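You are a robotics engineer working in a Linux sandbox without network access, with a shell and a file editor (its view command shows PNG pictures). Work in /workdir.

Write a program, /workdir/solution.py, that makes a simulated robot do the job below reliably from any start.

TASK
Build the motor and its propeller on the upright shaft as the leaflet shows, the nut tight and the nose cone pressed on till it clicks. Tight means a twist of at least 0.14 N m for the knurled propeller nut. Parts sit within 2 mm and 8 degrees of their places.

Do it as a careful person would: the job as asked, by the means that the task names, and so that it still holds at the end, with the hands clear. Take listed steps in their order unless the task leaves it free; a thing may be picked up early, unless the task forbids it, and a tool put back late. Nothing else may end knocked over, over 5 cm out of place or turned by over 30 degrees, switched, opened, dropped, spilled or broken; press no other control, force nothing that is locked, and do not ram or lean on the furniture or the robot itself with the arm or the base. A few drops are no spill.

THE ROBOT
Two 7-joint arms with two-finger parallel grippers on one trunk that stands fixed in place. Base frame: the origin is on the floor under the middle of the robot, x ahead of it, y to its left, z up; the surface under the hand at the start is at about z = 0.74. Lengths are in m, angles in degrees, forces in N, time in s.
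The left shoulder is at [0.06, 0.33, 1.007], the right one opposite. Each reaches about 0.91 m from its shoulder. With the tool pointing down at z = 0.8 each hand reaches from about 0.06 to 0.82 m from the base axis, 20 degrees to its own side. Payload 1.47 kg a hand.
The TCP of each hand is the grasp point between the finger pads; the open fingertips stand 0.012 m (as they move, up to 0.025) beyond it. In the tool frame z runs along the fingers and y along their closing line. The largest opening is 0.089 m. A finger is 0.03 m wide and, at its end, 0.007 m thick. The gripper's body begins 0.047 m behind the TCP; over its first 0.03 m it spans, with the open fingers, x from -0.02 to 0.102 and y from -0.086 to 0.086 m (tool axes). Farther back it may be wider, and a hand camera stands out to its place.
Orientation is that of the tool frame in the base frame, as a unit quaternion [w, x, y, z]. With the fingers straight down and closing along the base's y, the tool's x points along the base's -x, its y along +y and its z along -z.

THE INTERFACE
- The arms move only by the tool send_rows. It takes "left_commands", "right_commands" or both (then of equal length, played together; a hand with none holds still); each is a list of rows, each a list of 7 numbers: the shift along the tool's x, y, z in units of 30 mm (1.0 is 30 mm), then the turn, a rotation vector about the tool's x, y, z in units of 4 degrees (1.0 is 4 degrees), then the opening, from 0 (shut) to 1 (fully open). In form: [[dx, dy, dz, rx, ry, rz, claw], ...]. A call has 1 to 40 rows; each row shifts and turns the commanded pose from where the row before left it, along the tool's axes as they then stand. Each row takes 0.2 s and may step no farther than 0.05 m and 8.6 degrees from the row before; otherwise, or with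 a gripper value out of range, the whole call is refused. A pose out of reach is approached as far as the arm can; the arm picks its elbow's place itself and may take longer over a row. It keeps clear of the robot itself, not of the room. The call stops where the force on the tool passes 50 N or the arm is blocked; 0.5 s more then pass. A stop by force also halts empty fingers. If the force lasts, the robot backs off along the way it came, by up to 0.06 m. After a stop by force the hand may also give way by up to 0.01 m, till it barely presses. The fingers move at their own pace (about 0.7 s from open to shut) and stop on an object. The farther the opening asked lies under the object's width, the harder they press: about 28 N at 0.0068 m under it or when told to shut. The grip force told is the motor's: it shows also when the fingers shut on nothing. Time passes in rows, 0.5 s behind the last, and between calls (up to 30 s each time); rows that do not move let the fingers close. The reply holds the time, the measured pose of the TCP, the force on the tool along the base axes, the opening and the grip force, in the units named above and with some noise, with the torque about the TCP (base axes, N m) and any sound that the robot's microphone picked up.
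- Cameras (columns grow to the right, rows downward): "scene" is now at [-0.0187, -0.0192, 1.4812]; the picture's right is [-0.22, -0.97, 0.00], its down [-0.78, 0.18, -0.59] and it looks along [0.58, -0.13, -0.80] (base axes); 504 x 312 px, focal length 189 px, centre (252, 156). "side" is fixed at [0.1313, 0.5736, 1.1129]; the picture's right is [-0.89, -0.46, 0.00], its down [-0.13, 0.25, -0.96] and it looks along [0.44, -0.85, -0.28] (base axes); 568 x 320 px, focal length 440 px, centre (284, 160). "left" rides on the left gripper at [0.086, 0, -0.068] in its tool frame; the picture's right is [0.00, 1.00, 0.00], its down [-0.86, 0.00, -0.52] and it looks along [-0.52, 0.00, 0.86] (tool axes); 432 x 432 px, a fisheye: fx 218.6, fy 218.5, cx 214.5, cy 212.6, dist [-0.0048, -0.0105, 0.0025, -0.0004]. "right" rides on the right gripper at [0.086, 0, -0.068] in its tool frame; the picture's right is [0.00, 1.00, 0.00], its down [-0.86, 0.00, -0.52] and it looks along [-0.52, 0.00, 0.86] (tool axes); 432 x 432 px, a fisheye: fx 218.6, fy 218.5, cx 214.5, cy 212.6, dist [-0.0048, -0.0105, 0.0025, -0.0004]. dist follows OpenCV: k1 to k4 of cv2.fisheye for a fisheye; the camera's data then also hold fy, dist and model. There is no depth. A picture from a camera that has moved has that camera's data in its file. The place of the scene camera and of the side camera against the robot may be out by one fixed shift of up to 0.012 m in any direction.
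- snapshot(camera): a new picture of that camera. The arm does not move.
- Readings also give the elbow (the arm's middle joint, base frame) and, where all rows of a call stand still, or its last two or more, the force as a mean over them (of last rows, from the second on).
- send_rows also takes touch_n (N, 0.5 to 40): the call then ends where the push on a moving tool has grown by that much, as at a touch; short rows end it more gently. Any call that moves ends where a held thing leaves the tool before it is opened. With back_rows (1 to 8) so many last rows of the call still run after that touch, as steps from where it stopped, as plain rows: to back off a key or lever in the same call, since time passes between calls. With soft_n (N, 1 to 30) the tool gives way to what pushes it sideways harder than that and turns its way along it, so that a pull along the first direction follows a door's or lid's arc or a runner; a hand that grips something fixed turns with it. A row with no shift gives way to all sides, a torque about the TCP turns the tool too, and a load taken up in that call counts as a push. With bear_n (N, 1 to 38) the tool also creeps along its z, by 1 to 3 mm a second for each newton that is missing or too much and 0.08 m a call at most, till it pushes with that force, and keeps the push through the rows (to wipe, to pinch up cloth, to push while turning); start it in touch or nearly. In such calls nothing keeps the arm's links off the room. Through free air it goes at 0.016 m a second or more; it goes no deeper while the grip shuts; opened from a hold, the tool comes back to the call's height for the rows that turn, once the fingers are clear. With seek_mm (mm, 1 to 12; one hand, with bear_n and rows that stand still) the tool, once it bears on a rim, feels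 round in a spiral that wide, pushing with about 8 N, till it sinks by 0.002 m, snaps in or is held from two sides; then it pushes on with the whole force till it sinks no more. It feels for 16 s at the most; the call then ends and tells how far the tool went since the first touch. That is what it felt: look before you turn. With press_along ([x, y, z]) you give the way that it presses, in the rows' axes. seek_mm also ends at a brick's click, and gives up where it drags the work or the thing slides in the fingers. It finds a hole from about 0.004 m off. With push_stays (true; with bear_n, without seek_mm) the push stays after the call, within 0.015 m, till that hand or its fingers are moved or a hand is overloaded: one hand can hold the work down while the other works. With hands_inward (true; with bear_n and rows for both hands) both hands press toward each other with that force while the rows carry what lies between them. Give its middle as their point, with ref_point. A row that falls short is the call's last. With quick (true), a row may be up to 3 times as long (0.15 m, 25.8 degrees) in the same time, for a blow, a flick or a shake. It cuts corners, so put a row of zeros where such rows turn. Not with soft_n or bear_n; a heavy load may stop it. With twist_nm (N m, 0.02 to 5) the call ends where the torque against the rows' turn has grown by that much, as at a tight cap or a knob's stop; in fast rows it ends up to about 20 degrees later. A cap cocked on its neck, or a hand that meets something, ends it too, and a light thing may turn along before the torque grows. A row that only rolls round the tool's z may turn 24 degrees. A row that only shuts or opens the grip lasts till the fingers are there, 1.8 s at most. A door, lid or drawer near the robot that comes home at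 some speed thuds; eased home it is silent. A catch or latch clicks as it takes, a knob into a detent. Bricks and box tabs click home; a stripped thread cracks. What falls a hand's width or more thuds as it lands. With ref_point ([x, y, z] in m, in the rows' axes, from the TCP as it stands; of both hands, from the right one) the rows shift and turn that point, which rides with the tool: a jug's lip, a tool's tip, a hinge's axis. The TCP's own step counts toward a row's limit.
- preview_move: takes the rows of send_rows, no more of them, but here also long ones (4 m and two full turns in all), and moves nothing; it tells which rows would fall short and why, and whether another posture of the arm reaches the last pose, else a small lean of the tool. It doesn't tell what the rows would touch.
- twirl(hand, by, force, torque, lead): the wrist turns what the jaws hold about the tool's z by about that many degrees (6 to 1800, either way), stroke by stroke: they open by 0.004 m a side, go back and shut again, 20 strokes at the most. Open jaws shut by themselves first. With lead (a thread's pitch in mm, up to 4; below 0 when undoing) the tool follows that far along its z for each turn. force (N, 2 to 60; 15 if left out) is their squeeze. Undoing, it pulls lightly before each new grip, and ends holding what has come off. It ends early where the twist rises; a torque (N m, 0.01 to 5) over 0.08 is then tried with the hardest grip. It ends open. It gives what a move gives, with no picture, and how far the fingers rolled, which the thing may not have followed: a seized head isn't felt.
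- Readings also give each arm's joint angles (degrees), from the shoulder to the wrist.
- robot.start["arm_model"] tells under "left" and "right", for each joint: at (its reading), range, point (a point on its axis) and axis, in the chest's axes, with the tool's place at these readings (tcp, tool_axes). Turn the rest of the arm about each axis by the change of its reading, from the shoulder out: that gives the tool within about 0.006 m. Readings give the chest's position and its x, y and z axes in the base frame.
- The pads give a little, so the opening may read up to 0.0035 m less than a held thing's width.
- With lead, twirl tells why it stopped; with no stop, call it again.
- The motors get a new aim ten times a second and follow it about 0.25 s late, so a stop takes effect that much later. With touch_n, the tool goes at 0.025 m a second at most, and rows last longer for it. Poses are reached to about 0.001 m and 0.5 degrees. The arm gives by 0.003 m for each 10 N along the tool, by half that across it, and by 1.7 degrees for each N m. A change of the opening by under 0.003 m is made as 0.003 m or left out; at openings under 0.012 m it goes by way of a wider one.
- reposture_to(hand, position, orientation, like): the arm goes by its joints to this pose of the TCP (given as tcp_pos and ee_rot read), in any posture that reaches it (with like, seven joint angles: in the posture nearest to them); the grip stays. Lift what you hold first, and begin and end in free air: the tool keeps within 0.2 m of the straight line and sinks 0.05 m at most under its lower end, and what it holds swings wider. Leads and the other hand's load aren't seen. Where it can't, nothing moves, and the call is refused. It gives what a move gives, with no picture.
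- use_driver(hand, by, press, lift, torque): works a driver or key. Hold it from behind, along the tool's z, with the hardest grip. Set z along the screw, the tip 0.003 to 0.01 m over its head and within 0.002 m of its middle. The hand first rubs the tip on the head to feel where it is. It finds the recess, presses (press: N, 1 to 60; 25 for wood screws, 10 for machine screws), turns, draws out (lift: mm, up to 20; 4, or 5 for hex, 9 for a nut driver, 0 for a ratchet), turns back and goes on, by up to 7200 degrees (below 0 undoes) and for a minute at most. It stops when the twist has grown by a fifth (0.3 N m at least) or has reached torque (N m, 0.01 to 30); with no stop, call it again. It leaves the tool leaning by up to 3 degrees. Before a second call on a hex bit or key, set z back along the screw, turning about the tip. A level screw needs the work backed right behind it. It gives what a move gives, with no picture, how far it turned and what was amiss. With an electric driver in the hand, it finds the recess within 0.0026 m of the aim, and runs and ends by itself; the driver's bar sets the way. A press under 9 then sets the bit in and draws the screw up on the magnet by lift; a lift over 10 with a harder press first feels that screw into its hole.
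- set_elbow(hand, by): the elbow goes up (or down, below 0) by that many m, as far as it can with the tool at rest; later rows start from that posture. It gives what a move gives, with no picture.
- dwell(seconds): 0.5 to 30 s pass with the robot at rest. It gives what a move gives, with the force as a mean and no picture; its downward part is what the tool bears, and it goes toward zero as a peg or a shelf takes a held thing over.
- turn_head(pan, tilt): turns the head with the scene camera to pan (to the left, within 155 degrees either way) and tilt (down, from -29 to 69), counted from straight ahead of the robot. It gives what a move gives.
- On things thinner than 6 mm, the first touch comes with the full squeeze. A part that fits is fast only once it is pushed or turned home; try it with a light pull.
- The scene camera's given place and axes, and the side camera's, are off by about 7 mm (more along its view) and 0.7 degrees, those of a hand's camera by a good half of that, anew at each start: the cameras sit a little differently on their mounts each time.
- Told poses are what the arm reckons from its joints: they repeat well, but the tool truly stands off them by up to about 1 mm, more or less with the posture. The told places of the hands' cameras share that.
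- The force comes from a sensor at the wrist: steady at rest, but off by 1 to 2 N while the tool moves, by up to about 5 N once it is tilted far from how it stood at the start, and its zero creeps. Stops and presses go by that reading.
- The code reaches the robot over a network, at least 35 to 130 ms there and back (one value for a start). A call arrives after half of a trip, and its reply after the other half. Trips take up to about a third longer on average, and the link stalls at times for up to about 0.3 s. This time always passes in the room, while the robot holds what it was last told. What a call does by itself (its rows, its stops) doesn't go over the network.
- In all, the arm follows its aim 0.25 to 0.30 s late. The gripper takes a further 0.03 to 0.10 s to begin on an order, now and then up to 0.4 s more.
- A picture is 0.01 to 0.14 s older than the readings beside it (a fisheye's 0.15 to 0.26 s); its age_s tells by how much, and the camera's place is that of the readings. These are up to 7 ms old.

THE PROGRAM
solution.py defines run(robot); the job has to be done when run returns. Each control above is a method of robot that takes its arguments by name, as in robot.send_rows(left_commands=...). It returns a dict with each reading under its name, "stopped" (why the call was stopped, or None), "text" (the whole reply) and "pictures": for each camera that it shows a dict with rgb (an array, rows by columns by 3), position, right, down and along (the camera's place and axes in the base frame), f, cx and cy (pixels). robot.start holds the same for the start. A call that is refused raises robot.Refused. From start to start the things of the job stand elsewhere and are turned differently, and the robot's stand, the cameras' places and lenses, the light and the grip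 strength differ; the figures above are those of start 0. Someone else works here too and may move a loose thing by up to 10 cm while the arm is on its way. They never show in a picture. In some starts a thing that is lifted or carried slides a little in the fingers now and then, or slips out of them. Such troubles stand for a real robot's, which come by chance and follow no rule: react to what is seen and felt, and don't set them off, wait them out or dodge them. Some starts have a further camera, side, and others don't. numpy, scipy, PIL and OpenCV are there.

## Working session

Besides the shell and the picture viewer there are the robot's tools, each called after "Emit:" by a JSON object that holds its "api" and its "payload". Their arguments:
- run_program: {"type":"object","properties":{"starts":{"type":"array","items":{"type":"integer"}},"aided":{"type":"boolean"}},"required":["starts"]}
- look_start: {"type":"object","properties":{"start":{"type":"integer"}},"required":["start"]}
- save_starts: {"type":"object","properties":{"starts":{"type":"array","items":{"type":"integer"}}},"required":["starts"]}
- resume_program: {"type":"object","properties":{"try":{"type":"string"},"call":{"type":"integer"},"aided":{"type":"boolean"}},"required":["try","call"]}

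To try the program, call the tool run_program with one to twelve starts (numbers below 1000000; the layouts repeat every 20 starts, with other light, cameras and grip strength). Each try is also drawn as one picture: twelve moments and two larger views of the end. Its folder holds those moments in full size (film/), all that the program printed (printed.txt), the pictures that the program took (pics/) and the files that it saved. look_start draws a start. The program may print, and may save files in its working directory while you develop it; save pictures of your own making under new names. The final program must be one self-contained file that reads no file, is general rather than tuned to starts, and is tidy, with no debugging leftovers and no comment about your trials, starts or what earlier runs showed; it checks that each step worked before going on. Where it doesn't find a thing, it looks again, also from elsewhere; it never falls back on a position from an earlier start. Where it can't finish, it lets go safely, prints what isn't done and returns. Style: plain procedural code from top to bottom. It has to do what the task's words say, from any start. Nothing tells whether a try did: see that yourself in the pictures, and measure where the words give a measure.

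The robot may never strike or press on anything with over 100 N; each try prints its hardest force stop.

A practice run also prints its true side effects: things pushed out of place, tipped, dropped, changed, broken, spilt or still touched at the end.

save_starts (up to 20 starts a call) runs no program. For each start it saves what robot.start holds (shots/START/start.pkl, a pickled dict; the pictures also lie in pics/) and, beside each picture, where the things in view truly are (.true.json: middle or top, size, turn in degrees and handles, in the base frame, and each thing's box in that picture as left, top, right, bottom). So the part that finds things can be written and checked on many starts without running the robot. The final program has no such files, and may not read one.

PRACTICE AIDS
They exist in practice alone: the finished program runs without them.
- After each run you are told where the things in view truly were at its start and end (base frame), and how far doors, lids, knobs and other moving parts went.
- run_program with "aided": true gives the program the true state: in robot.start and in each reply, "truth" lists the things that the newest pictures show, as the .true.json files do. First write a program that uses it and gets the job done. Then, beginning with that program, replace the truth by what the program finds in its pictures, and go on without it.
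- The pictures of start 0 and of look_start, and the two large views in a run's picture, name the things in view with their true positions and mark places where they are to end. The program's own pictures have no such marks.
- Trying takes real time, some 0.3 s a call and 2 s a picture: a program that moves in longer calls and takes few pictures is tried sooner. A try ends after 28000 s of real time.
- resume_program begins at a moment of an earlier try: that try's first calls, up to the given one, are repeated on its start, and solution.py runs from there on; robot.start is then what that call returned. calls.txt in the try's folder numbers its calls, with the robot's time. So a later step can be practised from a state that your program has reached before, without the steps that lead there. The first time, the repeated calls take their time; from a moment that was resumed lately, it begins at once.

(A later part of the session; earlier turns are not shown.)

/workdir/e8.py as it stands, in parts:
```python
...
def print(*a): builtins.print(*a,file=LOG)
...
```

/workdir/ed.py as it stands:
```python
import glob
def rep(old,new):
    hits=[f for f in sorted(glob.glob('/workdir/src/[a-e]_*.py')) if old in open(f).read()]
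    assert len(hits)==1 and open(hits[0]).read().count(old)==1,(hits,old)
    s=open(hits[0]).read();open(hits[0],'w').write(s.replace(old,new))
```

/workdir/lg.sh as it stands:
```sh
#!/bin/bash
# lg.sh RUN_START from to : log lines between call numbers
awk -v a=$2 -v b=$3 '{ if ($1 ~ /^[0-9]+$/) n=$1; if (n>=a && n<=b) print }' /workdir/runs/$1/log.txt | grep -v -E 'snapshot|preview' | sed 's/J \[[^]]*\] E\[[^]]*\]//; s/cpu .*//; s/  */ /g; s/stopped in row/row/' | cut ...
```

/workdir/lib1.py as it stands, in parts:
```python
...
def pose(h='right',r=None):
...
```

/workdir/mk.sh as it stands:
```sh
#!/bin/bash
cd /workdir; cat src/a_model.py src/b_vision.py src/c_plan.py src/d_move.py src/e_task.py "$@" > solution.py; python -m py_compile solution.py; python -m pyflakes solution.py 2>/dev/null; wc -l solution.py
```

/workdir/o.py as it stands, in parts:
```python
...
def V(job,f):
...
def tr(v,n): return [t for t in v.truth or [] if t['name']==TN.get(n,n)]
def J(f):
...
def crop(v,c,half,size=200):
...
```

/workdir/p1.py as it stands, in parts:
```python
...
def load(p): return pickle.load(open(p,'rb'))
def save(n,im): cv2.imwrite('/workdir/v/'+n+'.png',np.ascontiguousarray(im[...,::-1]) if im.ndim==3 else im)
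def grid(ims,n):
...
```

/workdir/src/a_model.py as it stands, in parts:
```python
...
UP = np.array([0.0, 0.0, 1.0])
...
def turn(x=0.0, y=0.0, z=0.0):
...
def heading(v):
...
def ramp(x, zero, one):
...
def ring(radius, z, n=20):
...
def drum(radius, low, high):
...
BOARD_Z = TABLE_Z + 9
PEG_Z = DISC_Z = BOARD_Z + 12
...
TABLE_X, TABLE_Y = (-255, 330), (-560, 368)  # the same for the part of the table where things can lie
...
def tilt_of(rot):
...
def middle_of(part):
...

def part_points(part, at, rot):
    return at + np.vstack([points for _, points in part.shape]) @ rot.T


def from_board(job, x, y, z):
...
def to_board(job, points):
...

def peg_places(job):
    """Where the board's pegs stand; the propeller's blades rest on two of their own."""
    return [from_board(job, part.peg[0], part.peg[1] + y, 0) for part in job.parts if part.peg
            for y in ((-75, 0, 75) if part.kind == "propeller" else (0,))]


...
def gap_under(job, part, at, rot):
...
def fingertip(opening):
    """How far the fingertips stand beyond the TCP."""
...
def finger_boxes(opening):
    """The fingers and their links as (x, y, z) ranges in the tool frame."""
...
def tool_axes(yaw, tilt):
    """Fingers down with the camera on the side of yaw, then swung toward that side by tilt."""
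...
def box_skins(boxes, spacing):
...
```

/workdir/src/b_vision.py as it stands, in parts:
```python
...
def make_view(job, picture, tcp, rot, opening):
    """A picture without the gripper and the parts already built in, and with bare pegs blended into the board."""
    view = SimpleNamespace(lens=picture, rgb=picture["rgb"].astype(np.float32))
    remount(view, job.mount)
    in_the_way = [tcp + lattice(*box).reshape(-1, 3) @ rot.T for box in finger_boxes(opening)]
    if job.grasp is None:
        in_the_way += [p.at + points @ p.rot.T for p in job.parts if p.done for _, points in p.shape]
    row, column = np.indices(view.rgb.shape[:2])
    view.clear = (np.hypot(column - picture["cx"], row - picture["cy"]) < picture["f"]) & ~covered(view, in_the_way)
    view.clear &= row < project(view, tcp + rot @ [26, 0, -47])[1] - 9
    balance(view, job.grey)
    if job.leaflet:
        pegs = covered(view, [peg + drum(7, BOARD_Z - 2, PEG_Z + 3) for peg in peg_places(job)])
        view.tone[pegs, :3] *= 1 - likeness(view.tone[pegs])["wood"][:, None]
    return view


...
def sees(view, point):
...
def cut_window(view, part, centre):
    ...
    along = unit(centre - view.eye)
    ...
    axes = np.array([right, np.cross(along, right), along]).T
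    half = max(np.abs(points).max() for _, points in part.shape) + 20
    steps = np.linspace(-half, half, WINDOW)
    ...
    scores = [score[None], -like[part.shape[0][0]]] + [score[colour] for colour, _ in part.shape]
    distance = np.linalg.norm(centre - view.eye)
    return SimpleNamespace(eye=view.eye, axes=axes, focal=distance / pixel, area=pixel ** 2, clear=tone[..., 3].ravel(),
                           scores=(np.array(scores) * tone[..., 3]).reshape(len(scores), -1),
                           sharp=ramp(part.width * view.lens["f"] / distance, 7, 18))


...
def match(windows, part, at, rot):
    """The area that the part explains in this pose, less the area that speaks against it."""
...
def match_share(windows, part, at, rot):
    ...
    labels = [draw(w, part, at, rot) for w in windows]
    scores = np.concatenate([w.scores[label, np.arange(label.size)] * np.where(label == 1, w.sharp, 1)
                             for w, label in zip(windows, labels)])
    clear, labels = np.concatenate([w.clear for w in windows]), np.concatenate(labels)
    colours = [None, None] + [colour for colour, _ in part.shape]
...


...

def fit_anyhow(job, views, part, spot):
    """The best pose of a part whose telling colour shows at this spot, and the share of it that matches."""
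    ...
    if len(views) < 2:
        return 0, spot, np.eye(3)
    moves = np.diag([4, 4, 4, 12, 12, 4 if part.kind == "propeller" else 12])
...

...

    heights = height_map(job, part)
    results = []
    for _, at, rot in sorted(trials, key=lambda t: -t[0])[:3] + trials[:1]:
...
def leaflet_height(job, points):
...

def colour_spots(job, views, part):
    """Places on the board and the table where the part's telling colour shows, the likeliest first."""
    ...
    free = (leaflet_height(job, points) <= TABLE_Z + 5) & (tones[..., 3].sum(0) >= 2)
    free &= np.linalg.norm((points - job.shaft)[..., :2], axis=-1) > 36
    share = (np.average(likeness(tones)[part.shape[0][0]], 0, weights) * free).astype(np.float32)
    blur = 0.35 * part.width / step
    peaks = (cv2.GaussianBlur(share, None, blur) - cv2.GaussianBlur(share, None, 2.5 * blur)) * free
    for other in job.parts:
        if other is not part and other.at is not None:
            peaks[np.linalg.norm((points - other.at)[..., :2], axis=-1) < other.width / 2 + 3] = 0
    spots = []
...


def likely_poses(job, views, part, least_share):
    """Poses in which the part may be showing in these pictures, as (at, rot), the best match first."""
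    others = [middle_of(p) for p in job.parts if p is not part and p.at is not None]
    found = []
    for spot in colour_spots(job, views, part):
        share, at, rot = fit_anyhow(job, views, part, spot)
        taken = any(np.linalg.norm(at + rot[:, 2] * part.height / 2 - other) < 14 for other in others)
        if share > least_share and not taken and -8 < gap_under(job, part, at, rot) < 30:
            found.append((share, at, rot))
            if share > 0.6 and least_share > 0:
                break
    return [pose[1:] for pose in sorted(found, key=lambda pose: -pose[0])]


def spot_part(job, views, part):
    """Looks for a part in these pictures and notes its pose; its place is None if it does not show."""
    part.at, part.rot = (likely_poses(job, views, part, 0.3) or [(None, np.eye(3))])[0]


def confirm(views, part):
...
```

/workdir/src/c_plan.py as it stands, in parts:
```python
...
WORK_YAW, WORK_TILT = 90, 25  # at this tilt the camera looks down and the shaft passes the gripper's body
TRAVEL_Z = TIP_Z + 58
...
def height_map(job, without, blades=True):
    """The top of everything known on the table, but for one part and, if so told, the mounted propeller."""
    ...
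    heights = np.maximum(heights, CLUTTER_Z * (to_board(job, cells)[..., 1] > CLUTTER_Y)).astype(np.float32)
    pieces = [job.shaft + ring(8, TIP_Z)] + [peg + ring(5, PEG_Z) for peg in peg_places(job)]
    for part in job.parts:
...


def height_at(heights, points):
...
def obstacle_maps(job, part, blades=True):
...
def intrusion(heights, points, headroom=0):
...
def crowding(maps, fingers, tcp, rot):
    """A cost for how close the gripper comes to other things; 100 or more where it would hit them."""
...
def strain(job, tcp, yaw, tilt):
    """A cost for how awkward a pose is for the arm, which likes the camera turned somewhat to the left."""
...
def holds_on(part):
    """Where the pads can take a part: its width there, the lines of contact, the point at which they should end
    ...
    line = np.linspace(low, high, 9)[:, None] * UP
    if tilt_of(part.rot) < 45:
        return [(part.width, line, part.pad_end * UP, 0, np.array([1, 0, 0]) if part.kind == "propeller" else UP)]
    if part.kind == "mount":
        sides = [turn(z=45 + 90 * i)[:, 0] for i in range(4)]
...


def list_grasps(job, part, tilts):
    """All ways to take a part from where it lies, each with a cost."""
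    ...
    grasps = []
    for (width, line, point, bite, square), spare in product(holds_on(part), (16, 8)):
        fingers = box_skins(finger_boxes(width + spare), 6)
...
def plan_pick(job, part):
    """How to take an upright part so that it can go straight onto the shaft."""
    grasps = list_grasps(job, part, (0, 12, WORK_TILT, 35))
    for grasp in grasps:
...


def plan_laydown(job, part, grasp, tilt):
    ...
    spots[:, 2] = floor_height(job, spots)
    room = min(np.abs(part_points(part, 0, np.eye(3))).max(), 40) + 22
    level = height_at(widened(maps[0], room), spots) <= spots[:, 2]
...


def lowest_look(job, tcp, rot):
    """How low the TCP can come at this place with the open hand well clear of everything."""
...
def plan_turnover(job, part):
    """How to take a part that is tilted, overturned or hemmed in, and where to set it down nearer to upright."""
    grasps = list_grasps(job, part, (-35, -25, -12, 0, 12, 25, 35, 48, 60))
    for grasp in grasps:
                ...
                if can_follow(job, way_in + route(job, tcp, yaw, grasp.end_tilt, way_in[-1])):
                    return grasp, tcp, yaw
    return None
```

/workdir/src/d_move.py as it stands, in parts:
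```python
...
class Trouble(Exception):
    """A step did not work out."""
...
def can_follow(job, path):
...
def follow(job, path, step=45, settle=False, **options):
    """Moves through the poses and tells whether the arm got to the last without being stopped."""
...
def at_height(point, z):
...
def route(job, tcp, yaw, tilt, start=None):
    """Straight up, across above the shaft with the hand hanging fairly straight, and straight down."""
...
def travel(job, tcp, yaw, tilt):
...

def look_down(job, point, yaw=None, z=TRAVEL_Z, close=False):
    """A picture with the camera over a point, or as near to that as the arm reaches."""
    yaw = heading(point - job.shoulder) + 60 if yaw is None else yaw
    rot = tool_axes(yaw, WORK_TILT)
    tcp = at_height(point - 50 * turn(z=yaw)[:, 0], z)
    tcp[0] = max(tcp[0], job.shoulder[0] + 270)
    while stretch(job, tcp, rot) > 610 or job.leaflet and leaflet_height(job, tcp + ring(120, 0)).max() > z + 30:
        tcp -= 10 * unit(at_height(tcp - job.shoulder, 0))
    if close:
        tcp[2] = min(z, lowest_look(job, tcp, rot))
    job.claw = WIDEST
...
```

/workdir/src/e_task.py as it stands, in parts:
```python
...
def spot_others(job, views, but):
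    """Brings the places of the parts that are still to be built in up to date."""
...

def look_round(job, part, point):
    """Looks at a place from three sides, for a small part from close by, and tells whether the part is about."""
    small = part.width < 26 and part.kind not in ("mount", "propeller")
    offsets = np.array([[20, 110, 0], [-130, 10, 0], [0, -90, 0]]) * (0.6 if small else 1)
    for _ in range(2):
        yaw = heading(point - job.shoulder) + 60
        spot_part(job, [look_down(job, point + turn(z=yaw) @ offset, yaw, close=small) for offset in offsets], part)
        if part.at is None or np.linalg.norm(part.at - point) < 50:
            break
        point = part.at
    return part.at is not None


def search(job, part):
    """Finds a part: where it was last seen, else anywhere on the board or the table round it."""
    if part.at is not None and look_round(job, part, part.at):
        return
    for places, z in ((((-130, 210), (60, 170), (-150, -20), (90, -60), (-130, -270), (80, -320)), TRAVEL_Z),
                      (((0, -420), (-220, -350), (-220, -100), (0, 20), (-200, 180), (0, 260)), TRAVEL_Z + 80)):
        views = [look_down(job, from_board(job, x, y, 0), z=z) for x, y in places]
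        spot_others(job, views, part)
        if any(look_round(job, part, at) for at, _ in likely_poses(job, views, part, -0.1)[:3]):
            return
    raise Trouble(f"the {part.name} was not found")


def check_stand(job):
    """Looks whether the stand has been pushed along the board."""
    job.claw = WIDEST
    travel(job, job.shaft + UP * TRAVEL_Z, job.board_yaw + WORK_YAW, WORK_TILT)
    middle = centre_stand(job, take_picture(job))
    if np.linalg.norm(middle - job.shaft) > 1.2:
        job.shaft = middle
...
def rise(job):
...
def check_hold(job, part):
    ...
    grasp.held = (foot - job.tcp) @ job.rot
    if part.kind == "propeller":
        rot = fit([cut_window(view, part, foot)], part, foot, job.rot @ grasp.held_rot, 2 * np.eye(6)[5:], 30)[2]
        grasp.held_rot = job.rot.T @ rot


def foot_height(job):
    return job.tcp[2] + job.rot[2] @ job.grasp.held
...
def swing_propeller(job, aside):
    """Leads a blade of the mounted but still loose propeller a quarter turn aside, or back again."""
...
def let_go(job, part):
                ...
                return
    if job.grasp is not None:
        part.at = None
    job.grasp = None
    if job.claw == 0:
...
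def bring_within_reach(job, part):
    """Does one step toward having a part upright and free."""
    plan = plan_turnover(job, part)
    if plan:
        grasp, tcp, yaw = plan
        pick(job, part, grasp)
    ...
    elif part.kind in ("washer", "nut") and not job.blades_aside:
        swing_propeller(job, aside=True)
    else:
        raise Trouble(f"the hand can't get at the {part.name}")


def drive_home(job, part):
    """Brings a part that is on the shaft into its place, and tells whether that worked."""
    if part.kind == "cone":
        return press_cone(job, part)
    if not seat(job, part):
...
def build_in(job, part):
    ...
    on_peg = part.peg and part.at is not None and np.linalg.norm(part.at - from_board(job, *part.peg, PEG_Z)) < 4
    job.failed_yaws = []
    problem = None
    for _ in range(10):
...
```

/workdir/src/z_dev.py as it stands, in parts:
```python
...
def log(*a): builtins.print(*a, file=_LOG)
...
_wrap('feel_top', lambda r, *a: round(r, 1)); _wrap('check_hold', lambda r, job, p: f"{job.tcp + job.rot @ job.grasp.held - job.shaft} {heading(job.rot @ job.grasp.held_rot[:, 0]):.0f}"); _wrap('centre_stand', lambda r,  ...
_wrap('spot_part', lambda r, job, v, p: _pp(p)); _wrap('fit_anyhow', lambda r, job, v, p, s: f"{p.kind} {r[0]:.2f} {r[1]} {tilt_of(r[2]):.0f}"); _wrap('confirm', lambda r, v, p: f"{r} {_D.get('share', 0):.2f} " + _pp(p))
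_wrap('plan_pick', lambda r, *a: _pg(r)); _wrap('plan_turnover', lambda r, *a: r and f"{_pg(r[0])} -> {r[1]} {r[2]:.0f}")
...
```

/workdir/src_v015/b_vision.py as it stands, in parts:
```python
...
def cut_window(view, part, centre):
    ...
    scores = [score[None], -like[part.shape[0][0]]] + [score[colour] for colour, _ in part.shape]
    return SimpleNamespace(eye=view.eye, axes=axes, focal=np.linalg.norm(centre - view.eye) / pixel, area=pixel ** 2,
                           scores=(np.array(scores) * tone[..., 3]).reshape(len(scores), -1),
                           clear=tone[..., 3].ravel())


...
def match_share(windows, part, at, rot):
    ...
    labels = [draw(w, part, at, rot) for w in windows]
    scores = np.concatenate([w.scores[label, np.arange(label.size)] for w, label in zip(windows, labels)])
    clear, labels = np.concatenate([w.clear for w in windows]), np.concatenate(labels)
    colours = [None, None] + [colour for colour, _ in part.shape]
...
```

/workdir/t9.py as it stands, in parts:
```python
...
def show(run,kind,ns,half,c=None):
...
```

```bash
cd /workdir && for r in "017_start60 380 500" "017_start70 354 480" "017_start72 460 720"; do ./lg.sh $r 130 | grep -E 'plan_|confirm .*washer|spot_part washer' | head -12; done; ./lg.sh 017_start72 721 850 130 | grep -E 'plan_|spot_part'; grep -c preview runs/017_start72/log.txt; grep preview runs/017_start72/log.txt | tail -2 | cut -c1-220
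```

```text
 * confirm True 0.80 washer [ 564.8 -339.7 762.5] tilt 0 hd 0 T[ 565 -340 762]/0 
 * spot_part washer [383.1 198.1 741.5] tilt 0 hd 0 T[ 523 -228 750]/0 
 * spot_part washer [297.2 -47. 748.6] tilt 90 hd 64 T[ 523 -228 750]/0 
 * plan_turnover cost 11.7 yaw 64 tilt -25 open 35 held [ 0.3 -0. 23.3] gr True end 60.0 -> [403.4 -72.8 775.5] 37 
 * confirm False -0.76 washer [297.2 -47. 748.6] tilt 90 hd 64 T[ 523 -228 750]/0 
 * spot_part washer [337.6 163.4 760.3] tilt 66 hd -142 T[ 523 -228 750]/0 
 * spot_part washer [632.1 153.5 750.5] tilt 90 hd -166 T[ 523 -228 750]/0 
 * plan_turnover cost 14.4 yaw 14 tilt 48 open 35 held [-10. 0. 20.3] gr False end -35.0 -> [408.2 44.1 779.1] 47 
 * confirm False -0.30 washer [632.1 153.5 750.5] tilt 90 hd -166 T[ 523 -228 750]/0 
 * spot_part washer [337.7 55.4 753.9] tilt 43 hd 24 T[ 523 -228 750]/0 
 * confirm True 0.62 washer [ 665.1 -389.4 762.5] tilt 0 hd 0 T[ 665 -390 762]/0 
 * spot_part washer [432.4 -85.2 751.5] tilt 90 hd 30 T[ 577 -235 772]/90 
 * spot_part washer none 
 * spot_part washer [431.7 -87.1 749.9] tilt 90 hd 28 T[ 577 -235 772]/90 
 * spot_part washer [434.9 113.3 749. ] tilt 57 hd -46 T[ 577 -235 772]/90 
 * plan_turnover cost 14.4 yaw 164 tilt 35 open 35 held [-10.6 0.6 20.5] gr False end -18.08985407557727 -> [533.2 20.3 778.5] 37 
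 * confirm False -0.31 washer [434.9 113.3 749. ] tilt 57 hd -46 T[ 577 -235 772]/90 
 * spot_part washer [722.7 54.3 753.9] tilt 90 hd 7 T[ 577 -235 772]/90 
 * spot_part washer [432.3 -79.5 749.5] tilt 90 hd 20 T[ 577 -235 772]/90 
 * plan_turnover cost 32.1 yaw 20 tilt 12 open 35 held [-8.3 0. 22.6] gr True end 60.0 -> [505.6 -87.3 775.5] 29 
 * confirm True 0.32 washer [421.6 -79.1 749.5] tilt 90 hd 24 T[ 577 -235 772]/90 
 * spot_part washer [429.8 113.6 748. ] tilt 38 hd -70 T[ 577 -235 772]/90 
 * confirm True 0.47 washer [ 515.5 -390.2 762.5] tilt 0 hd 0 T[ 515 -390 762]/0 
 * spot_part washer [ 480.5 -278.7 750.5] tilt 0 hd 0 T[ 480 -279 750]/180 
 * plan_pick None 
 * plan_turnover None 
 * spot_part washer [ 573.7 -477.2 753.4] tilt 61 hd 136 T[ 480 -279 750]/180 
 * spot_part washer none 
 * spot_part washer [ 577.2 -479.8 750.6] tilt 52 hd 116 T[ 480 -279 750]/180 
 * spot_part washer none 
 * spot_part washer [550. 88.5 776.5] tilt 82 hd -174 T[ 480 -279 750]/180 
 * spot_part washer [315. 106. 776.9] tilt 35 hd -3 T[ 480 -279 750]/180 
 * plan_turnover cost 5.3 yaw 177 tilt 35 open 35 held [-0. 0. 23.2] gr False end -0.0813648717591704 -> [370. 68.6 775.1] 110 
 * confirm False -0.74 washer [315. 106. 776.9] tilt 35 hd -3 T[ 480 -279 750]/180 
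 * plan_pick cost 0.9 yaw 42 tilt 25 open 41 held [-0.8 0. 27. ] gr False end 
 * spot_part nut [478.5 196.5 777.2] tilt 55 hd -133 T[ 496 -394 756]/0 
 * spot_part nut [476.9 193.7 769.6] tilt 0 hd 0 T[ 496 -394 756]/0 
 * plan_pick None 
 * plan_turnover None 
 * spot_part nut [496.4 193.6 768.8] tilt 35 hd 130 T[ 496 -394 756]/0 
 * plan_turnover None 
 * spot_part nut none 
 * spot_part nut [ 495.8 -394.3 756. ] tilt 0 hd 0 T[ 496 -394 756]/0 
 * plan_pick cost 1.9 yaw 31 tilt 25 open 41 held [-7.9 0. 29.3] gr True end 
0
```

```bash
cd /workdir && cat > t14.py <<'E'
from t9 import *
show('017_start60','washer',(400,470),25,(523,-228,750));show('017_start72','washer',(480,640),25,(480,-279,750))
show('017_start60','hub',(295,330),22,(507,-191,768));show('017_start63','hub',(248,280),22,(581,-222,754))
show('017_start68','propeller',(300,380),60,(490,-208,769));show('017_start63','propeller',(355,380),60,(473,-300,755))
show('017_start70','washer',(370,440),40,(577,-235,772));show('017_start74','backplate',(420,446),70,(511,-233,751))
save('a',grid(ims,6))
E
python t14.py >/dev/null
```

```text
(no output)
```

View /workdir/v/a.png

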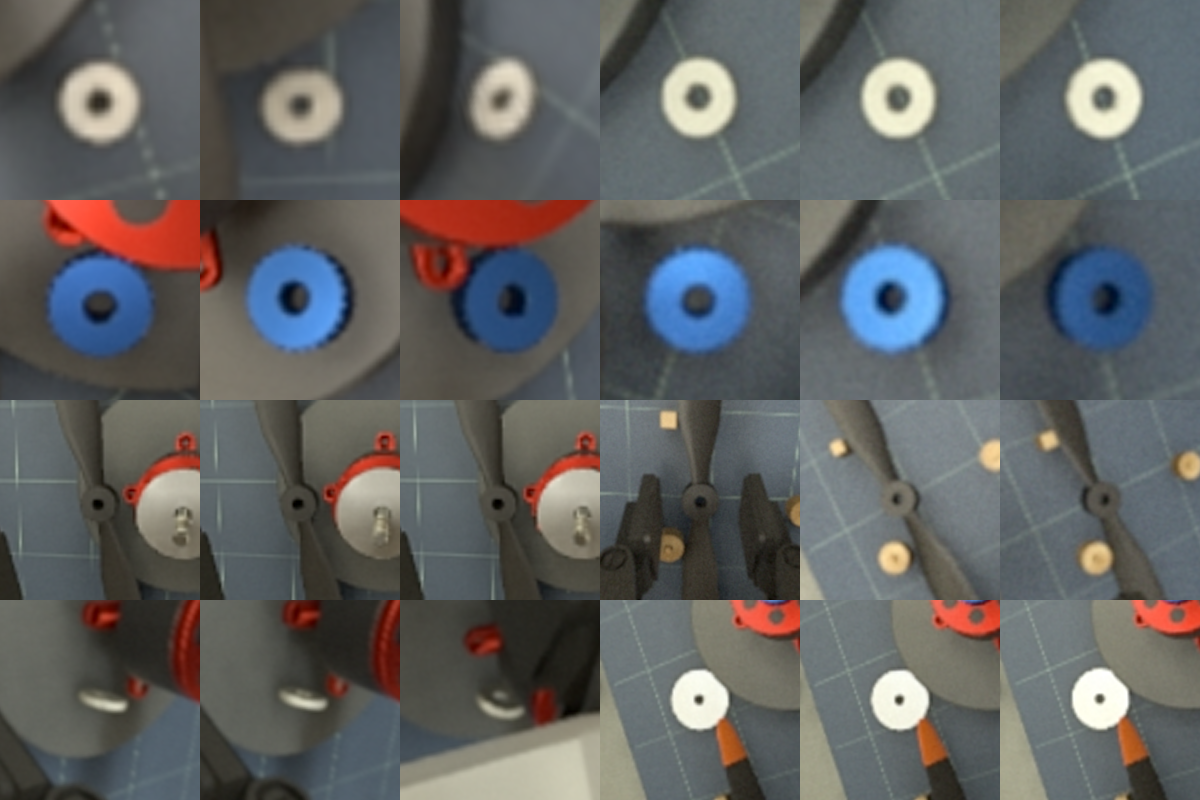

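```bash
cd /workdir && cat > t15.py <<'E'
from o import *
job=J('runs/017_start63/job.pkl');job.leaflet=None
views=[V(job,f) for f in sorted(glob.glob('runs/017_start63/p*cone_search*'))+sorted(glob.glob('runs/017_start63/p*nut_search*'))]
ims=[]
for p in peg_places(job):
    c=p+UP*PEG_Z;v=min((v for v in views if sees(v,c)),key=lambda v:np.linalg.norm(v.eye-c));ims.append(crop(v,c,15,120)[1])
save('a',grid(ims,10))
E
python t15.py
cat > t16.py <<'E'
# candidates of every group of search pictures
from o import *
import re
from multiprocessing import Pool
def groups(run):
    cur=[];name=None
    for l in open(f'{run}/log.txt'):
        if l.startswith('=='): name=l[3:].strip()
        m=re.match(r'(\d+) search snapshot',l)
        if m: cur.append(int(m[1]))
        elif l.startswith('  *') and cur: yield run,name,cur;cur=[]
def do(g):
    run,name,ns=g
    job=J(f'{run}/job_{ns[-1]}.pkl');part=[p for p in job.parts if p.name==name][0]
    views=[V(job,glob.glob(f'{run}/p{n:04d}*')[0]) for n in ns]
    T=[t for v in views for t in tr(v,part.kind) if np.linalg.norm(np.array(t['centre'][:2])*1000-job.shaft[:2])>5]
    c=np.array(T[-1]['centre'])*1000 if T else np.zeros(3)
    mid=np.mean([v.eye for v in views],0)
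    others=[middle_of(p) for p in job.parts if p is not part and p.at is not None]
    out=[]
    for spot in colour_spots(job,views,part):
        if len(ns)==3 and np.linalg.norm((spot-mid)[:2])>150: continue
        sh,at,rot=fit_anyhow(job,views,part,spot);m=at+rot[:,2]*part.height/2
        if any(np.linalg.norm(m-o)<14 for o in others) or not -8<gap_under(job,part,at,rot)<30: continue
        out.append((sh,np.linalg.norm(m-c)<8,tilt_of(rot)))
    out.sort(reverse=True);t=[o for o in out if o[1]][:1];f=[o for o in out if not o[1]][:3]
    near=len(ns)>3 or np.linalg.norm((c-mid)[:2])<150
    return f"{run[-2:]} {part.kind[:5]} {ns[0]} n{len(ns)} "+(f"T{T[-1]['tilt']}" if T and near else '-')+' true '+' '.join(f'{o[0]:.2f}/{o[2]:.0f}' for o in t)+' false '+' '.join(f'{o[0]:.2f}/{o[2]:.0f}' for o in f)
if __name__=='__main__':
    G=[];cnt={}
    for run in sorted(sum((glob.glob(f'runs/{r}_*') for r in sys.argv[1].split(',')),[])):
        for g in groups(run):
            if g[1] in sys.argv[2:]:
                k=(run,g[1],len(g[2]));cnt[k]=cnt.get(k,0)+1
                if cnt[k]<=(2 if len(g[2])>3 else 4): G.append(g)
    for r in Pool(2).map(do,G): print(r)
E
OMP_NUM_THREADS=1 python t16.py 017 washer spacer nut 'drive hub'
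```

```text
60 hub 300 n6 T180 true 0.63/0 false 
60 hub 313 n3 T180 true 0.81/0 false 
60 washe 394 n6 T0 true 0.73/0 false 0.76/31 0.58/20 0.56/37
60 washe 407 n3 - true  false 0.17/0 0.16/0 0.14/10
60 washe 419 n3 - true  false 0.12/11 -0.08/0
60 washe 444 n3 - true  false 0.14/0 -0.02/90 -0.24/90
60 washe 456 n3 - true  false 0.39/21 0.04/90 -0.04/90
63 space 165 n6 T0 true 0.35/0 false -0.06/0 -0.30/90 -0.31/58
63 space 178 n3 T0 true 0.87/0 false 
63 hub 250 n6 T0 true 0.79/0 false 
63 hub 263 n3 T0 true 0.89/0 false 
63 nut 424 n6 T0 true 0.43/13 false 0.12/90 -0.30/90 -0.51/90
63 nut 437 n3 T0 true 0.66/0 false -0.17/90 -0.28/90
70 space 131 n6 T0 true 0.52/0 false 0.00/0 -0.03/28 -0.71/0
70 space 144 n3 T0 true 0.88/0 false 
70 hub 274 n6 T0 true 0.82/0 false 
70 hub 287 n3 T0 true 0.89/0 false 
70 washe 368 n6 T90 true  false 0.69/25 0.69/32 0.69/29
70 washe 381 n3 - true  false 0.55/35 0.52/19 0.45/17
70 washe 393 n3 - true  false 0.00/90 -1.00/90
70 washe 405 n3 - true  false 0.53/19 0.49/20 0.42/30
70 washe 417 n3 - true  false -0.74/90 -1.00/90
70 washe 524 n6 T90 true  false 0.71/0 0.69/23 0.69/23
72 space 167 n6 T0 true 0.61/0 false 0.59/10 0.30/90 0.12/34
72 space 180 n3 T0 true 0.80/0 false -0.93/90
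72 hub 248 n6 T35 true 0.68/32 false 
72 hub 261 n3 T35 true 0.67/0 false 
72 hub 319 n3 T0 true 0.88/0 false 
72 washe 474 n6 T180 true 0.74/0 false 0.70/43 0.69/22 0.68/22
72 washe 487 n3 T180 true 0.89/0 false 
72 washe 506 n3 T180 true 0.91/0 false -0.23/53
72 washe 518 n3 - true  false -0.46/90 -0.94/90
72 washe 529 n6 T180 true 0.88/0 false 0.72/21 0.69/18 0.65/21
72 washe 542 n3 T180 true 0.90/0 false -0.49/90
72 nut 738 n6 T0 true 0.75/0 false 0.79/21 0.76/90 0.75/90
72 nut 751 n3 - true  false 0.67/55 -0.38/90 -0.50/90
72 nut 763 n3 - true  false 0.68/0 -0.42/81 -0.44/90
72 nut 784 n3 - true  false 0.72/35 -0.42/90 -0.50/90
72 nut 800 n3 - true  false -0.30/90 -0.40/90 -0.46/90
72 nut 811 n6 T0 true 0.77/0 false 0.76/90 0.74/15 0.05/71
74 space 192 n6 T0 true 0.51/0 false 0.00/25 -0.47/0 -0.51/0
74 space 205 n3 - true  false 0.06/0 -0.36/31
74 space 217 n3 T0 true 0.75/0 false 
```

View /workdir/v/a.png

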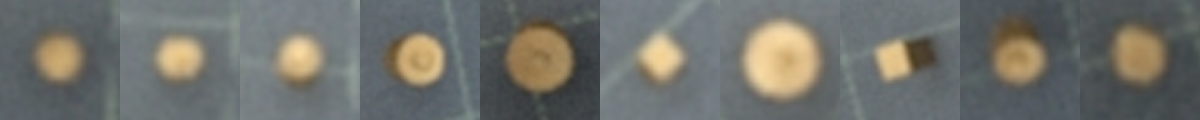

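```bash
cd /workdir && python - <<'E'
from ed import rep
rep('''    distance = np.linalg.norm(centre - view.eye)
    return SimpleNamespace(eye=view.eye, axes=axes, focal=distance / pixel, area=pixel ** 2, clear=tone[..., 3].ravel(),
                           scores=(np.array(scores) * tone[..., 3]).reshape(len(scores), -1),
                           sharp=ramp(part.width * view.lens["f"] / distance, 7, 18))
''','''    return SimpleNamespace(eye=view.eye, axes=axes, focal=np.linalg.norm(centre - view.eye) / pixel, area=pixel ** 2,
                           scores=(np.array(scores) * tone[..., 3]).reshape(len(scores), -1),
                           clear=tone[..., 3].ravel())
''')
rep('''    scores = np.concatenate([w.scores[label, np.arange(label.size)] * np.where(label == 1, w.sharp, 1)
                             for w, label in zip(windows, labels)])
''','''    scores = np.concatenate([w.scores[label, np.arange(label.size)] for w, label in zip(windows, labels)])
''')
rep('''def peg_places(job):
    """Where the board's pegs stand; the propeller's blades rest on two of their own."""
    return [from_board(job, part.peg[0], part.peg[1] + y, 0) for part in job.parts if part.peg
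            for y in ((-75, 0, 75) if part.kind == "propeller" else (0,))]
''','''def peg_solids(job, margin=0):
    """The board's pegs, with the two on which the propeller's blades rest."""
    pegs = [(*p.peg, 9 if p.kind in ("backplate", "propeller") else 6, PEG_Z) for p in job.parts if p.peg]
    pegs += [(p.peg[0], p.peg[1] + y, 5, PEG_Z + 5) for p in job.parts if p.kind == "propeller" for y in (-75, 75)]
    return [from_board(job, x, y, 0) + drum(radius + margin, BOARD_Z, top + margin) for x, y, radius, top in pegs]
''')
rep("[peg + drum(7, BOARD_Z - 2, PEG_Z + 3) for peg in peg_places(job)]","peg_solids(job, margin=3)")
rep("[peg + ring(5, PEG_Z) for peg in peg_places(job)]","peg_solids(job)")
rep('''        if share > least_share and not taken and -8 < gap_under(job, part, at, rot) < 30:
''','''        rests = -8 < gap_under(job, part, at, rot) < 30 and to_board(job, at)[1] < TABLE_Y[1]
        if share > least_share and rests and not taken:
''')
E
sed -i 's/<30: continue/<30 or to_board(job,at)[1]>TABLE_Y[1]: continue/' t16.py; OMP_NUM_THREADS=1 python t16.py 016,017 washer spacer nut 'lower bearing' backplate | grep -v -E '\- true  false( | -.*)$'
```

```text
60 beari 41 n6 T0 true  false 0.63/17 0.00/0 0.00/0
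60 beari 53 n3 T0 true  false 0.70/0 -0.27/77 -0.32/67
60 space 180 n6 T90 true -0.19/81 false -0.09/9 -0.62/0 -0.64/0
60 space 192 n3 - true  false 0.49/77 -0.51/0 -0.53/0
60 space 209 n3 - true  false 0.15/90
60 space 215 n3 - true  false 0.53/80 -0.48/0 -0.53/0
60 space 222 n3 T90 true 0.23/90 false 
60 space 235 n6 T90 true -0.27/79 false -0.09/17 -0.62/0 -0.65/0
63 space 285 n6 T0 true 0.12/0 false -0.11/0 -0.75/0 -0.76/0
63 space 297 n6 T0 true 0.22/0 false 0.29/76 0.28/47
63 space 309 n3 - true  false 0.14/90 -0.16/0
63 space 393 n3 T0 true 0.62/0 false 
63 washe 599 n6 T0 true 0.77/0 false 0.50/21 0.47/56 0.45/11
63 washe 611 n3 T0 true 0.87/0 false -0.39/58
63 washe 618 n3 T0 true 0.88/0 false -0.40/54
63 washe 625 n3 T0 true 0.85/0 false 
63 washe 632 n3 T0 true 0.86/0 false 
68 beari 41 n6 T0 true  false 0.66/0 -0.09/0 -0.13/9
68 beari 53 n3 T0 true  false 0.70/0 0.28/90 -0.13/9
68 beari 66 n3 T0 true  false 0.71/0 0.14/90 -0.14/7
68 beari 72 n3 - true  false 0.68/0 0.00/0 -0.08/8
70 beari 41 n6 T0 true  false 0.66/0 0.13/64 -0.03/27
70 beari 53 n3 T0 true  false 0.72/0
72 beari 41 n6 T0 true  false 0.67/0 0.07/55 0.00/81
72 beari 53 n3 T0 true  false 0.71/0
60 washe 394 n6 T0 true 0.71/0 false 0.55/31 0.39/20 0.38/37
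60 washe 407 n3 - true  false 0.17/0 0.16/0 0.14/10
60 washe 419 n3 - true  false 0.12/11 -0.08/0
60 washe 444 n3 - true  false 0.12/0 -0.02/90 -0.24/90
60 washe 456 n3 - true  false 0.39/21 0.04/90 -0.14/90
63 space 165 n6 T0 true 0.32/0 false -0.11/0 -0.70/90 -0.73/58
63 space 178 n3 T0 true 0.83/0 false 
63 backp 306 n6 T0 true 0.81/8 false 0.56/50 0.25/29 -0.23/49
63 backp 318 n3 T0 true 0.92/0 false 
63 nut 424 n6 T0 true 0.40/13 false -0.59/82
63 nut 437 n3 T0 true 0.66/0 false 0.00/86 -0.28/90
70 space 131 n6 T0 true 0.42/0 false -0.10/28 -0.77/0 -0.78/0
70 space 144 n3 T0 true 0.83/0 false 
70 washe 368 n6 T90 true  false 0.50/29 0.49/25 0.49/32
70 washe 381 n3 - true  false 0.55/35 0.52/19 0.45/17
70 washe 393 n3 - true  false 0.00/90 -1.00/90
70 washe 405 n3 - true  false 0.53/19 0.49/20 0.42/30
70 washe 524 n6 T90 true  false 0.49/23 0.49/24 0.49/23
72 space 167 n6 T0 true 0.48/0 false 0.12/14 0.00/0 -0.02/34
72 space 180 n3 T0 true 0.78/0 false -0.94/90
72 backp 369 n3 T0 true 0.53/0 false 
72 backp 375 n3 T0 true 0.92/0 false 
72 washe 474 n6 T180 true 0.72/0 false 0.53/22 0.48/22 0.46/19
72 washe 487 n3 T180 true 0.89/0 false 
72 washe 506 n3 T180 true 0.91/0 false -0.23/53
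72 washe 529 n6 T180 true 0.83/0 false 0.56/21 0.51/18 0.46/21
72 washe 542 n3 T180 true 0.90/0 false -0.49/90
72 nut 738 n6 T0 true 0.74/0 false 0.66/90 0.64/90 -0.46/61
72 nut 811 n6 T0 true 0.76/0 false 0.65/90 -0.53/73 -0.54/79
74 space 192 n6 T0 true 0.43/0 false -0.11/25 -0.62/0 -0.62/0
74 space 217 n3 T0 true 0.72/0 false 
74 backp 354 n3 T27 true 0.84/30 false 
74 backp 360 n3 T27 true 0.84/29 false 
74 backp 378 n3 T0 true 0.87/0 false 
74 backp 387 n3 T0 true 0.91/0 false 
```

```bash
cd /workdir && python - <<'E'
from ed import rep
# candidates must be borne by something, and near where they are looked for
rep('''def likely_poses(job, views, part, least_share):
    """Poses in which the part may be showing in these pictures, as (at, rot), the best match first."""
    others = [middle_of(p) for p in job.parts if p is not part and p.at is not None]
    found = []
    for spot in colour_spots(job, views, part):
        share, at, rot = fit_anyhow(job, views, part, spot)
        taken = any(np.linalg.norm(at + rot[:, 2] * part.height / 2 - other) < 14 for other in others)
        rests = -8 < gap_under(job, part, at, rot) < 30 and to_board(job, at)[1] < TABLE_Y[1]
        if share > least_share and rests and not taken:
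            found.append((share, at, rot))
            if share > 0.6 and least_share > 0:
                break
    return [pose[1:] for pose in sorted(found, key=lambda pose: -pose[0])]


def spot_part(job, views, part):
    """Looks for a part in these pictures and notes its pose; its place is None if it does not show."""
    part.at, part.rot = (likely_poses(job, views, part, 0.3) or [(None, np.eye(3))])[0]
''','''def can_lie(job, heights, part, at, rot):
    """Whether a part in this pose would be on the kit's table, borne by something and not inside another part."""
    points, middle = part_points(part, at, rot), at + rot[:, 2] * part.height / 2
    return (to_board(job, at)[1] < TABLE_Y[1] and gap_under(job, part, at, rot) > -8
            and np.min(points[:, 2] - height_at(heights, points)) < 8
            and all(np.linalg.norm(middle - middle_of(p)) > 14 for p in job.parts if p is not part and p.at is not None))


def likely_poses(job, views, part, near=None):
    """Poses in which the part may be showing in these pictures, as (share, at, rot), the best match first."""
    heights, found = height_map(job, part, blades=False), []
    for spot in colour_spots(job, views, part, near):
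        share, at, rot = fit_anyhow(job, heights, views, part, spot)
        if share > -0.3 and can_lie(job, heights, part, at, rot):
            found.append((share, at, rot))
            if share > 0.7:
                break
    return sorted(found, key=lambda pose: -pose[0])


def spot_part(job, views, part, near=None):
    """Looks for a part in these pictures and notes its pose; its place is None if it does not show."""
    part.at, part.rot = None, np.eye(3)
    for share, at, rot in likely_poses(job, views, part, near)[:1]:
        if share > (0.58 if part.shape[0][0] == "white" else 0.3):
            part.at, part.rot = at, rot
''')
rep("def fit_anyhow(job, views, part, spot):","def fit_anyhow(job, heights, views, part, spot):")
rep("        return 0, spot, np.eye(3)","        return -1, spot, np.eye(3)")
rep('''    heights = height_map(job, part)
    results = []''','''    results = []''')
rep("def colour_spots(job, views, part):","def colour_spots(job, views, part, near):")
rep('''    free &= np.linalg.norm((points - job.shaft)[..., :2], axis=-1) > 36
''','''    free &= np.linalg.norm((points - job.shaft)[..., :2], axis=-1) > 30
''')
rep('''    for other in job.parts:
        if other is not part and other.at is not None:
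            peaks[''','''    if near is not None:
        peaks[np.linalg.norm((points - near)[..., :2], axis=-1) > reach_of(part) + 120] = 0
    for other in job.parts:
        if other is not part and other.at is not None:
            peaks[''')
rep('''def part_points(part''','''def reach_of(part):
    """How far the part reaches from the middle of its foot."""
    return max(np.abs(points).max() for _, points in part.shape)


def part_points(part''')
rep("half = max(np.abs(points).max() for _, points in part.shape) + 20","half = reach_of(part) + 20")
rep("room = min(np.abs(part_points(part, 0, np.eye(3))).max(), 40) + 22","room = min(reach_of(part), 40) + 22")
s=open('src/e_task.py').read()
a=s.index('def look_round');b=s.index('def check_stand')
s=s[:a]+'''def look_round(job, part, point):
    """Looks at a place from three sides, for a small part from close by, and tells whether the part is about."""
    spread, z = (0.6, None) if reach_of(part) < 15 else (1, TRAVEL_Z)
    for _ in range(2):
        yaw = heading(point - job.shoulder) + 60
        views = [look_down(job, point + spread * turn(z=yaw) @ [x, y, 0], z, yaw)
                 for x, y in ((20, 110), (-130, 10), (0, -90))]
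        spot_part(job, views, part, point)
        if part.at is None or np.linalg.norm(part.at - point) < 50:
            break
        point = part.at
    job.looked_at.append(point)
    return part.at is not None


def search(job, part):
    """Finds a part: where it was last seen, else on the board, close round the stand, or on the table."""
    if part.at is not None and look_round(job, part, part.at):
        return
    for places, z in ((((-130, 210), (60, 170), (-150, -20), (90, -60), (-130, -270), (80, -320)), TRAVEL_Z),
                      (((70, -110), (120, 0), (70, 110), (-70, 110), (-120, 0), (-70, -110)), None),
                      (((0, -420), (-220, -350), (-220, -100), (0, 20), (-200, 180), (0, 260)), TRAVEL_Z + 80)):
        views = [look_down(job, from_board(job, x, y, 0), z) for x, y in places]
        spot_others(job, views, part)
        guesses = [(share - 0.2 * sum(np.linalg.norm(at - point) < 40 for point in job.looked_at), at)
                   for share, at, _ in likely_poses(job, views, part)]
        if any(look_round(job, part, at) for _, at in sorted(guesses, key=lambda guess: -guess[0])[:2]):
            return
    raise Trouble(f"the {part.name} was not found")


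'''+s[b:]
open('src/e_task.py','w').write(s)
rep('''def look_down(job, point, yaw=None, z=TRAVEL_Z, close=False):
    """A picture with the camera over a point, or as near to that as the arm reaches."""''','''def look_down(job, point, z, yaw=None):
    """A picture from over a point, or as near to that as the arm reaches; with z None, from as low as is safe."""''')
rep('''turn(z=yaw)[:, 0], z)
    tcp[0] = max''','''turn(z=yaw)[:, 0], z or TRAVEL_Z)
    tcp[0] = max''')
rep("job.leaflet and leaflet_height(job, tcp + ring(120, 0)).max() > z + 30","leaflet_height(job, tcp + ring(120, 0)).max() > tcp[2] + 30")
rep('''    if close:
        tcp[2] = min(z, lowest_look(job, tcp, rot))''','''    if z is None:
        tcp[2] = min(TRAVEL_Z, lowest_look(job, tcp, rot))''')
rep('''    if job.grasp is not None:
        part.at = None
''','''    if job.grasp is not None:
        part.at, job.looked_at = None, []
''')
rep("    job.failed_yaws = []\n","    job.failed_yaws, job.looked_at = [], []\n")
# the propeller can also be taken by a blade
rep('''    if tilt_of(part.rot) < 45:
        return [(part.width, line, part.pad_end * UP, 0, np.array([1, 0, 0]) if part.kind == "propeller" else UP)]
''','''    if part.kind == "propeller":
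        along = np.array([1, 0, 0])
        return [(width, line + r * along, r * along, 0, along) for width, r in ((part.width, 0), (19, 65), (19, -65))]
    if tilt_of(part.rot) < 45:
        return [(part.width, line, part.pad_end * UP, 0, UP)]
''')
rep("def list_grasps(job, part, tilts):","def list_grasps(job, part, holds, tilts):")
rep("product(holds_on(part), (16, 8))","product(holds, (16, 8))")
rep("list_grasps(job, part, (0, 12, WORK_TILT, 35))","list_grasps(job, part, holds_on(part)[:1], (0, 12, WORK_TILT, 35))")
rep("list_grasps(job, part, (-35,","list_grasps(job, part, holds_on(part), (-35,")
rep('''                    return grasp, tcp, yaw
    return None
''','''                    return grasp, tcp, yaw
    return None


def plan_nudge(job, part):
    """The two end poses of a stroke of the shut fingers that pushes a hemmed-in part toward the open."""
    maps, outline, middle = obstacle_maps(job, part), part_points(part, part.at, part.rot), middle_of(part)
    fingers, bottom = box_skins(finger_boxes(0), 6), outline[:, 2].min()
    strokes = []
    for off, side, tilt in product(range(-60, 150, 15), range(0, 360, 90), (-25, 0, 25)):
        yaw = heading(middle - job.shoulder) + off
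        way, rot = turn(z=yaw + side)[:, 0], tool_axes(yaw, tilt)
        tips = (fingers - fingertip(0) * UP) @ rot.T
        tips = tips[tips[:, 2] < tips[:, 2].min() + np.ptp(outline[:, 2])]
        behind = middle + way * (((outline - middle) @ way).min() - (tips @ way).max() - 4)
        start = at_height(behind, bottom + 1 - tips[:, 2].min()) - fingertip(0) * rot[:, 2]
        cost = (max(crowding(maps, fingers, start + s * way, rot) for s in range(0, 41, 10))
                + 100 * (intrusion(maps[0], outline + 15 * way) > intrusion(maps[0], outline - 3 * way))
                + intrusion(maps[16], outline + 36 * way) / 2 + strain(job, start, yaw, tilt) + abs(tilt) / 10
                + 3 * (side % 180 == 0) + 100 * (to_board(job, middle + 36 * way)[0] < TABLE_X[0] + 60))
        if cost < 100:
            strokes.append((cost, [(start, yaw, tilt), (start + 40 * way, yaw, tilt)]))
    for _, stroke in sorted(strokes, key=lambda stroke: stroke[0])[:10]:
        if can_follow(job, route(job, *stroke[0]) + stroke):
            return stroke
    return None
''')
rep('''    plan = plan_turnover(job, part)
    if plan:
''','''    if plan := plan_turnover(job, part):
''')
rep('''        swing_propeller(job, aside=True)
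    else:
''','''        swing_propeller(job, aside=True)
    elif stroke := plan_nudge(job, part):
        start, yaw, tilt = stroke[0]
        job.claw = 0
        travel(job, start + 50 * UP, yaw, tilt)
        follow(job, stroke, step=5, touch_n=4)
        rise(job)
    else:
''')
E
sed -i "s/_wrap('fit_anyhow', lambda r, job, v, p, s:/_wrap('plan_nudge', lambda r, *a: r); _wrap('fit_anyhow', lambda r, job, h, v, p, s:/" src/z_dev.py; python --version; ./mk.sh src/z_dev.py src/y_drop.py
cat > t17.py <<'E'
from o import *
import o
o.can_follow=lambda *a:True
for run,n,name in (('017_start74',446,'backplate'),('017_start68',380,'propeller')):
    n=max(k for k in (int(f.split('_')[-1][:-4]) for f in glob.glob(f'runs/{run}/job_*.pkl')) if k<=n)
    job=J(f'runs/{run}/job_{n}.pkl');part=[p for p in job.parts if p.name==name][0]
    print(part.at-job.shaft);t=time.time();print(plan_nudge(job,part),time.time()-t);print(plan_turnover(job,part))
E
python t17.py; python - <<'E'
import pickle,glob
for s in (72,):
  last=None
  for f in sorted(glob.glob(f'/workdir/runs/017_start{s}/p*.pkl')):
    if any(k in f for k in ('propeller','washer','nut','cone')):
        d=pickle.load(open(f,'rb')); t=[x.get('yaw',x.get('turn')) for x in d['truth'] if x['name']=='black propeller']
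        if t!=last: print(f.split('/')[-1][:-4], t, end='; ');last=t
E
grep -E 'swing_prop' runs/017_start72/log.txt | sed 's/J \[[^]]*\] E\[[^]]*\]//' | cut -c1-120 | tail -9; grep -h -A12 '== propeller' runs/017_*/log.txt >/dev/null; for f in runs/017_*/log.txt; do awk '/^==/ {p=$2} /\* check_hold/ && p=="propeller" {printf "%s; ", $0}' $f; done; echo; grep -h 'centre_stand' runs/017_*/log.txt | sed 's/.*\[//; s/\].*//' | awk '{d=sqrt($1*$1+$2*$2); printf "%.1f ", d}'
```

```text
Python 3.13.15
1503 solution.py
[-79.82 -34.1  753.26]
None 0.3381388187408447
None
[-49.72  -8.68 761.  ]
[(array([ 563.62, -333.9 ,  786.3 ]), np.float64(30.60432847369134), 0), (array([ 543.26, -299.48,  786.3 ]), np.float64(30.60432847369134), 0)] 0.3309352397918701
(namespace(cost=np.float64(1.826902326666181), yaw=np.float64(102.51132749802474), tilt=0, width=19, opening=35, aside=array([-0.,  0.,  0.]), grounded=np.True_, held=array([-65. ,  -0. ,  25.9]), held_rot=array([[-1.,  0.,  0.],
       [ 0.,  1.,  0.],
       [ 0.,  0., -1.]]), end_tilt=np.float64(0.0)), array([515.69,   6.99, 775.08]), np.float64(116.88900975712232))
p0401_propeller_pick [-90.0]; p0411_propeller_build_in [-91.0]; p0438_propeller_check_hold [-90.0]; p0441_propeller_check_hold [-91.0]; p0445_propeller_check_hold [-90.0]; p0506_washer_search [180.0]; p0726_nut_pick [-90.0]; p0784_nut_search [-180.0]; p0875_cone_search [-90.0]; p0893_cone_build_in [-83.0]; 778 swing_propeller  1167.9 [ 370.5 -201.4  853.7] y0 t0 F [0.4, 0.1, -0.3] w38.5  T[ 496 -394  756]/0 
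779 swing_propeller  1169.1 [ 370.4 -201.5  928.7] y0 t0 F [0.7, 0.2, -0.2] w38.5  T[ 496 -394  756]/0 
853 swing_propeller  1285.2 [ 370.4 -201.6  929.3] y-0 t0 F [0.2, 0.2, -0.1] w52.7  T[ 440 -201  859]/0 
854 swing_propeller  1286.6 [ 369.6 -201.8  877.8] y-0 t-0 F [0.0, 0.1, 0.0] w52.7  T[ 440 -201  859]/0 
855 swing_propeller touc 1288.3 [ 369.9 -201.6  853.1] y-0 t-0 F [0.4, 0.4, 0.0] w52.7  T[ 440 -201  859]/0 
856 swing_propeller  1289.9 [ 369.9 -201.6  853.2] y-0 t-0 F [0.3, 0.2, 0.0] w25.3  T[ 440 -201  859]/0 
857 swing_propeller touc 1295.0 [ 440.6 -271.1  853.5] y90 t0 F [0.4, -1.9, -0.4] w24.8  T[ 440 -201  859]/0 
858 swing_propeller  1296.5 [ 440.6 -271.1  853.4] y90 t0 F [0.2, -0.2, -0.2] w38.5  T[ 440 -201  859]/0 
859 swing_propeller  1297.7 [ 440.6 -271.   929.3] y90 t-0 F [0.4, -0.2, -0.3] w38.5  T[ 440 -201  859]/0 
  * check_hold [ -0.9   0.  877.9] 91 cpu 0.1;   * check_hold [ -0.4  -1.4 877.9] -89 cpu 0.1;   * check_hold [ -0.6   0.1 878.3] 91 cpu 0.1;   * check_hold [ -1.2  -0.7 877.9] 91 cpu 0.0;   * check_hold [  0.2   0.1 872.7] 90 cpu 0.1;   * check_hold [ -1.1  -0.1 862.4] 90 cpu 0.0;   * check_hold [ -1.1   0.1 861.5] 90 cpu 0.0; 
0.4 0.6 1.1 1.1 0.4 0.6 0.4 0.4 0.4 0.5 0.4 0.7 0.7 0.4 0.5 0.4 0.2 0.3 0.2 0.4 0.1 0.4 0.5 0.2 0.2 0.2 0.3 0.7 0.5 0.5 0.7 0.4 0.7 0.5 0.4 0.1 0.2 0.3 0.5 0.3 0.4 0.4 0.3 0.4 0.2 0.3 0.3 0.1 0.4 0.1 0.3 0.4 1.3 0.1 0.3 0.3 0.1 0.5 0.6 0.5 0.4 0.4 0.4 0.1 0.1 0.3 0.1 0.3 0.4 0.4 0.3 0.3 0.4 0.6 0.5 0.3 
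```

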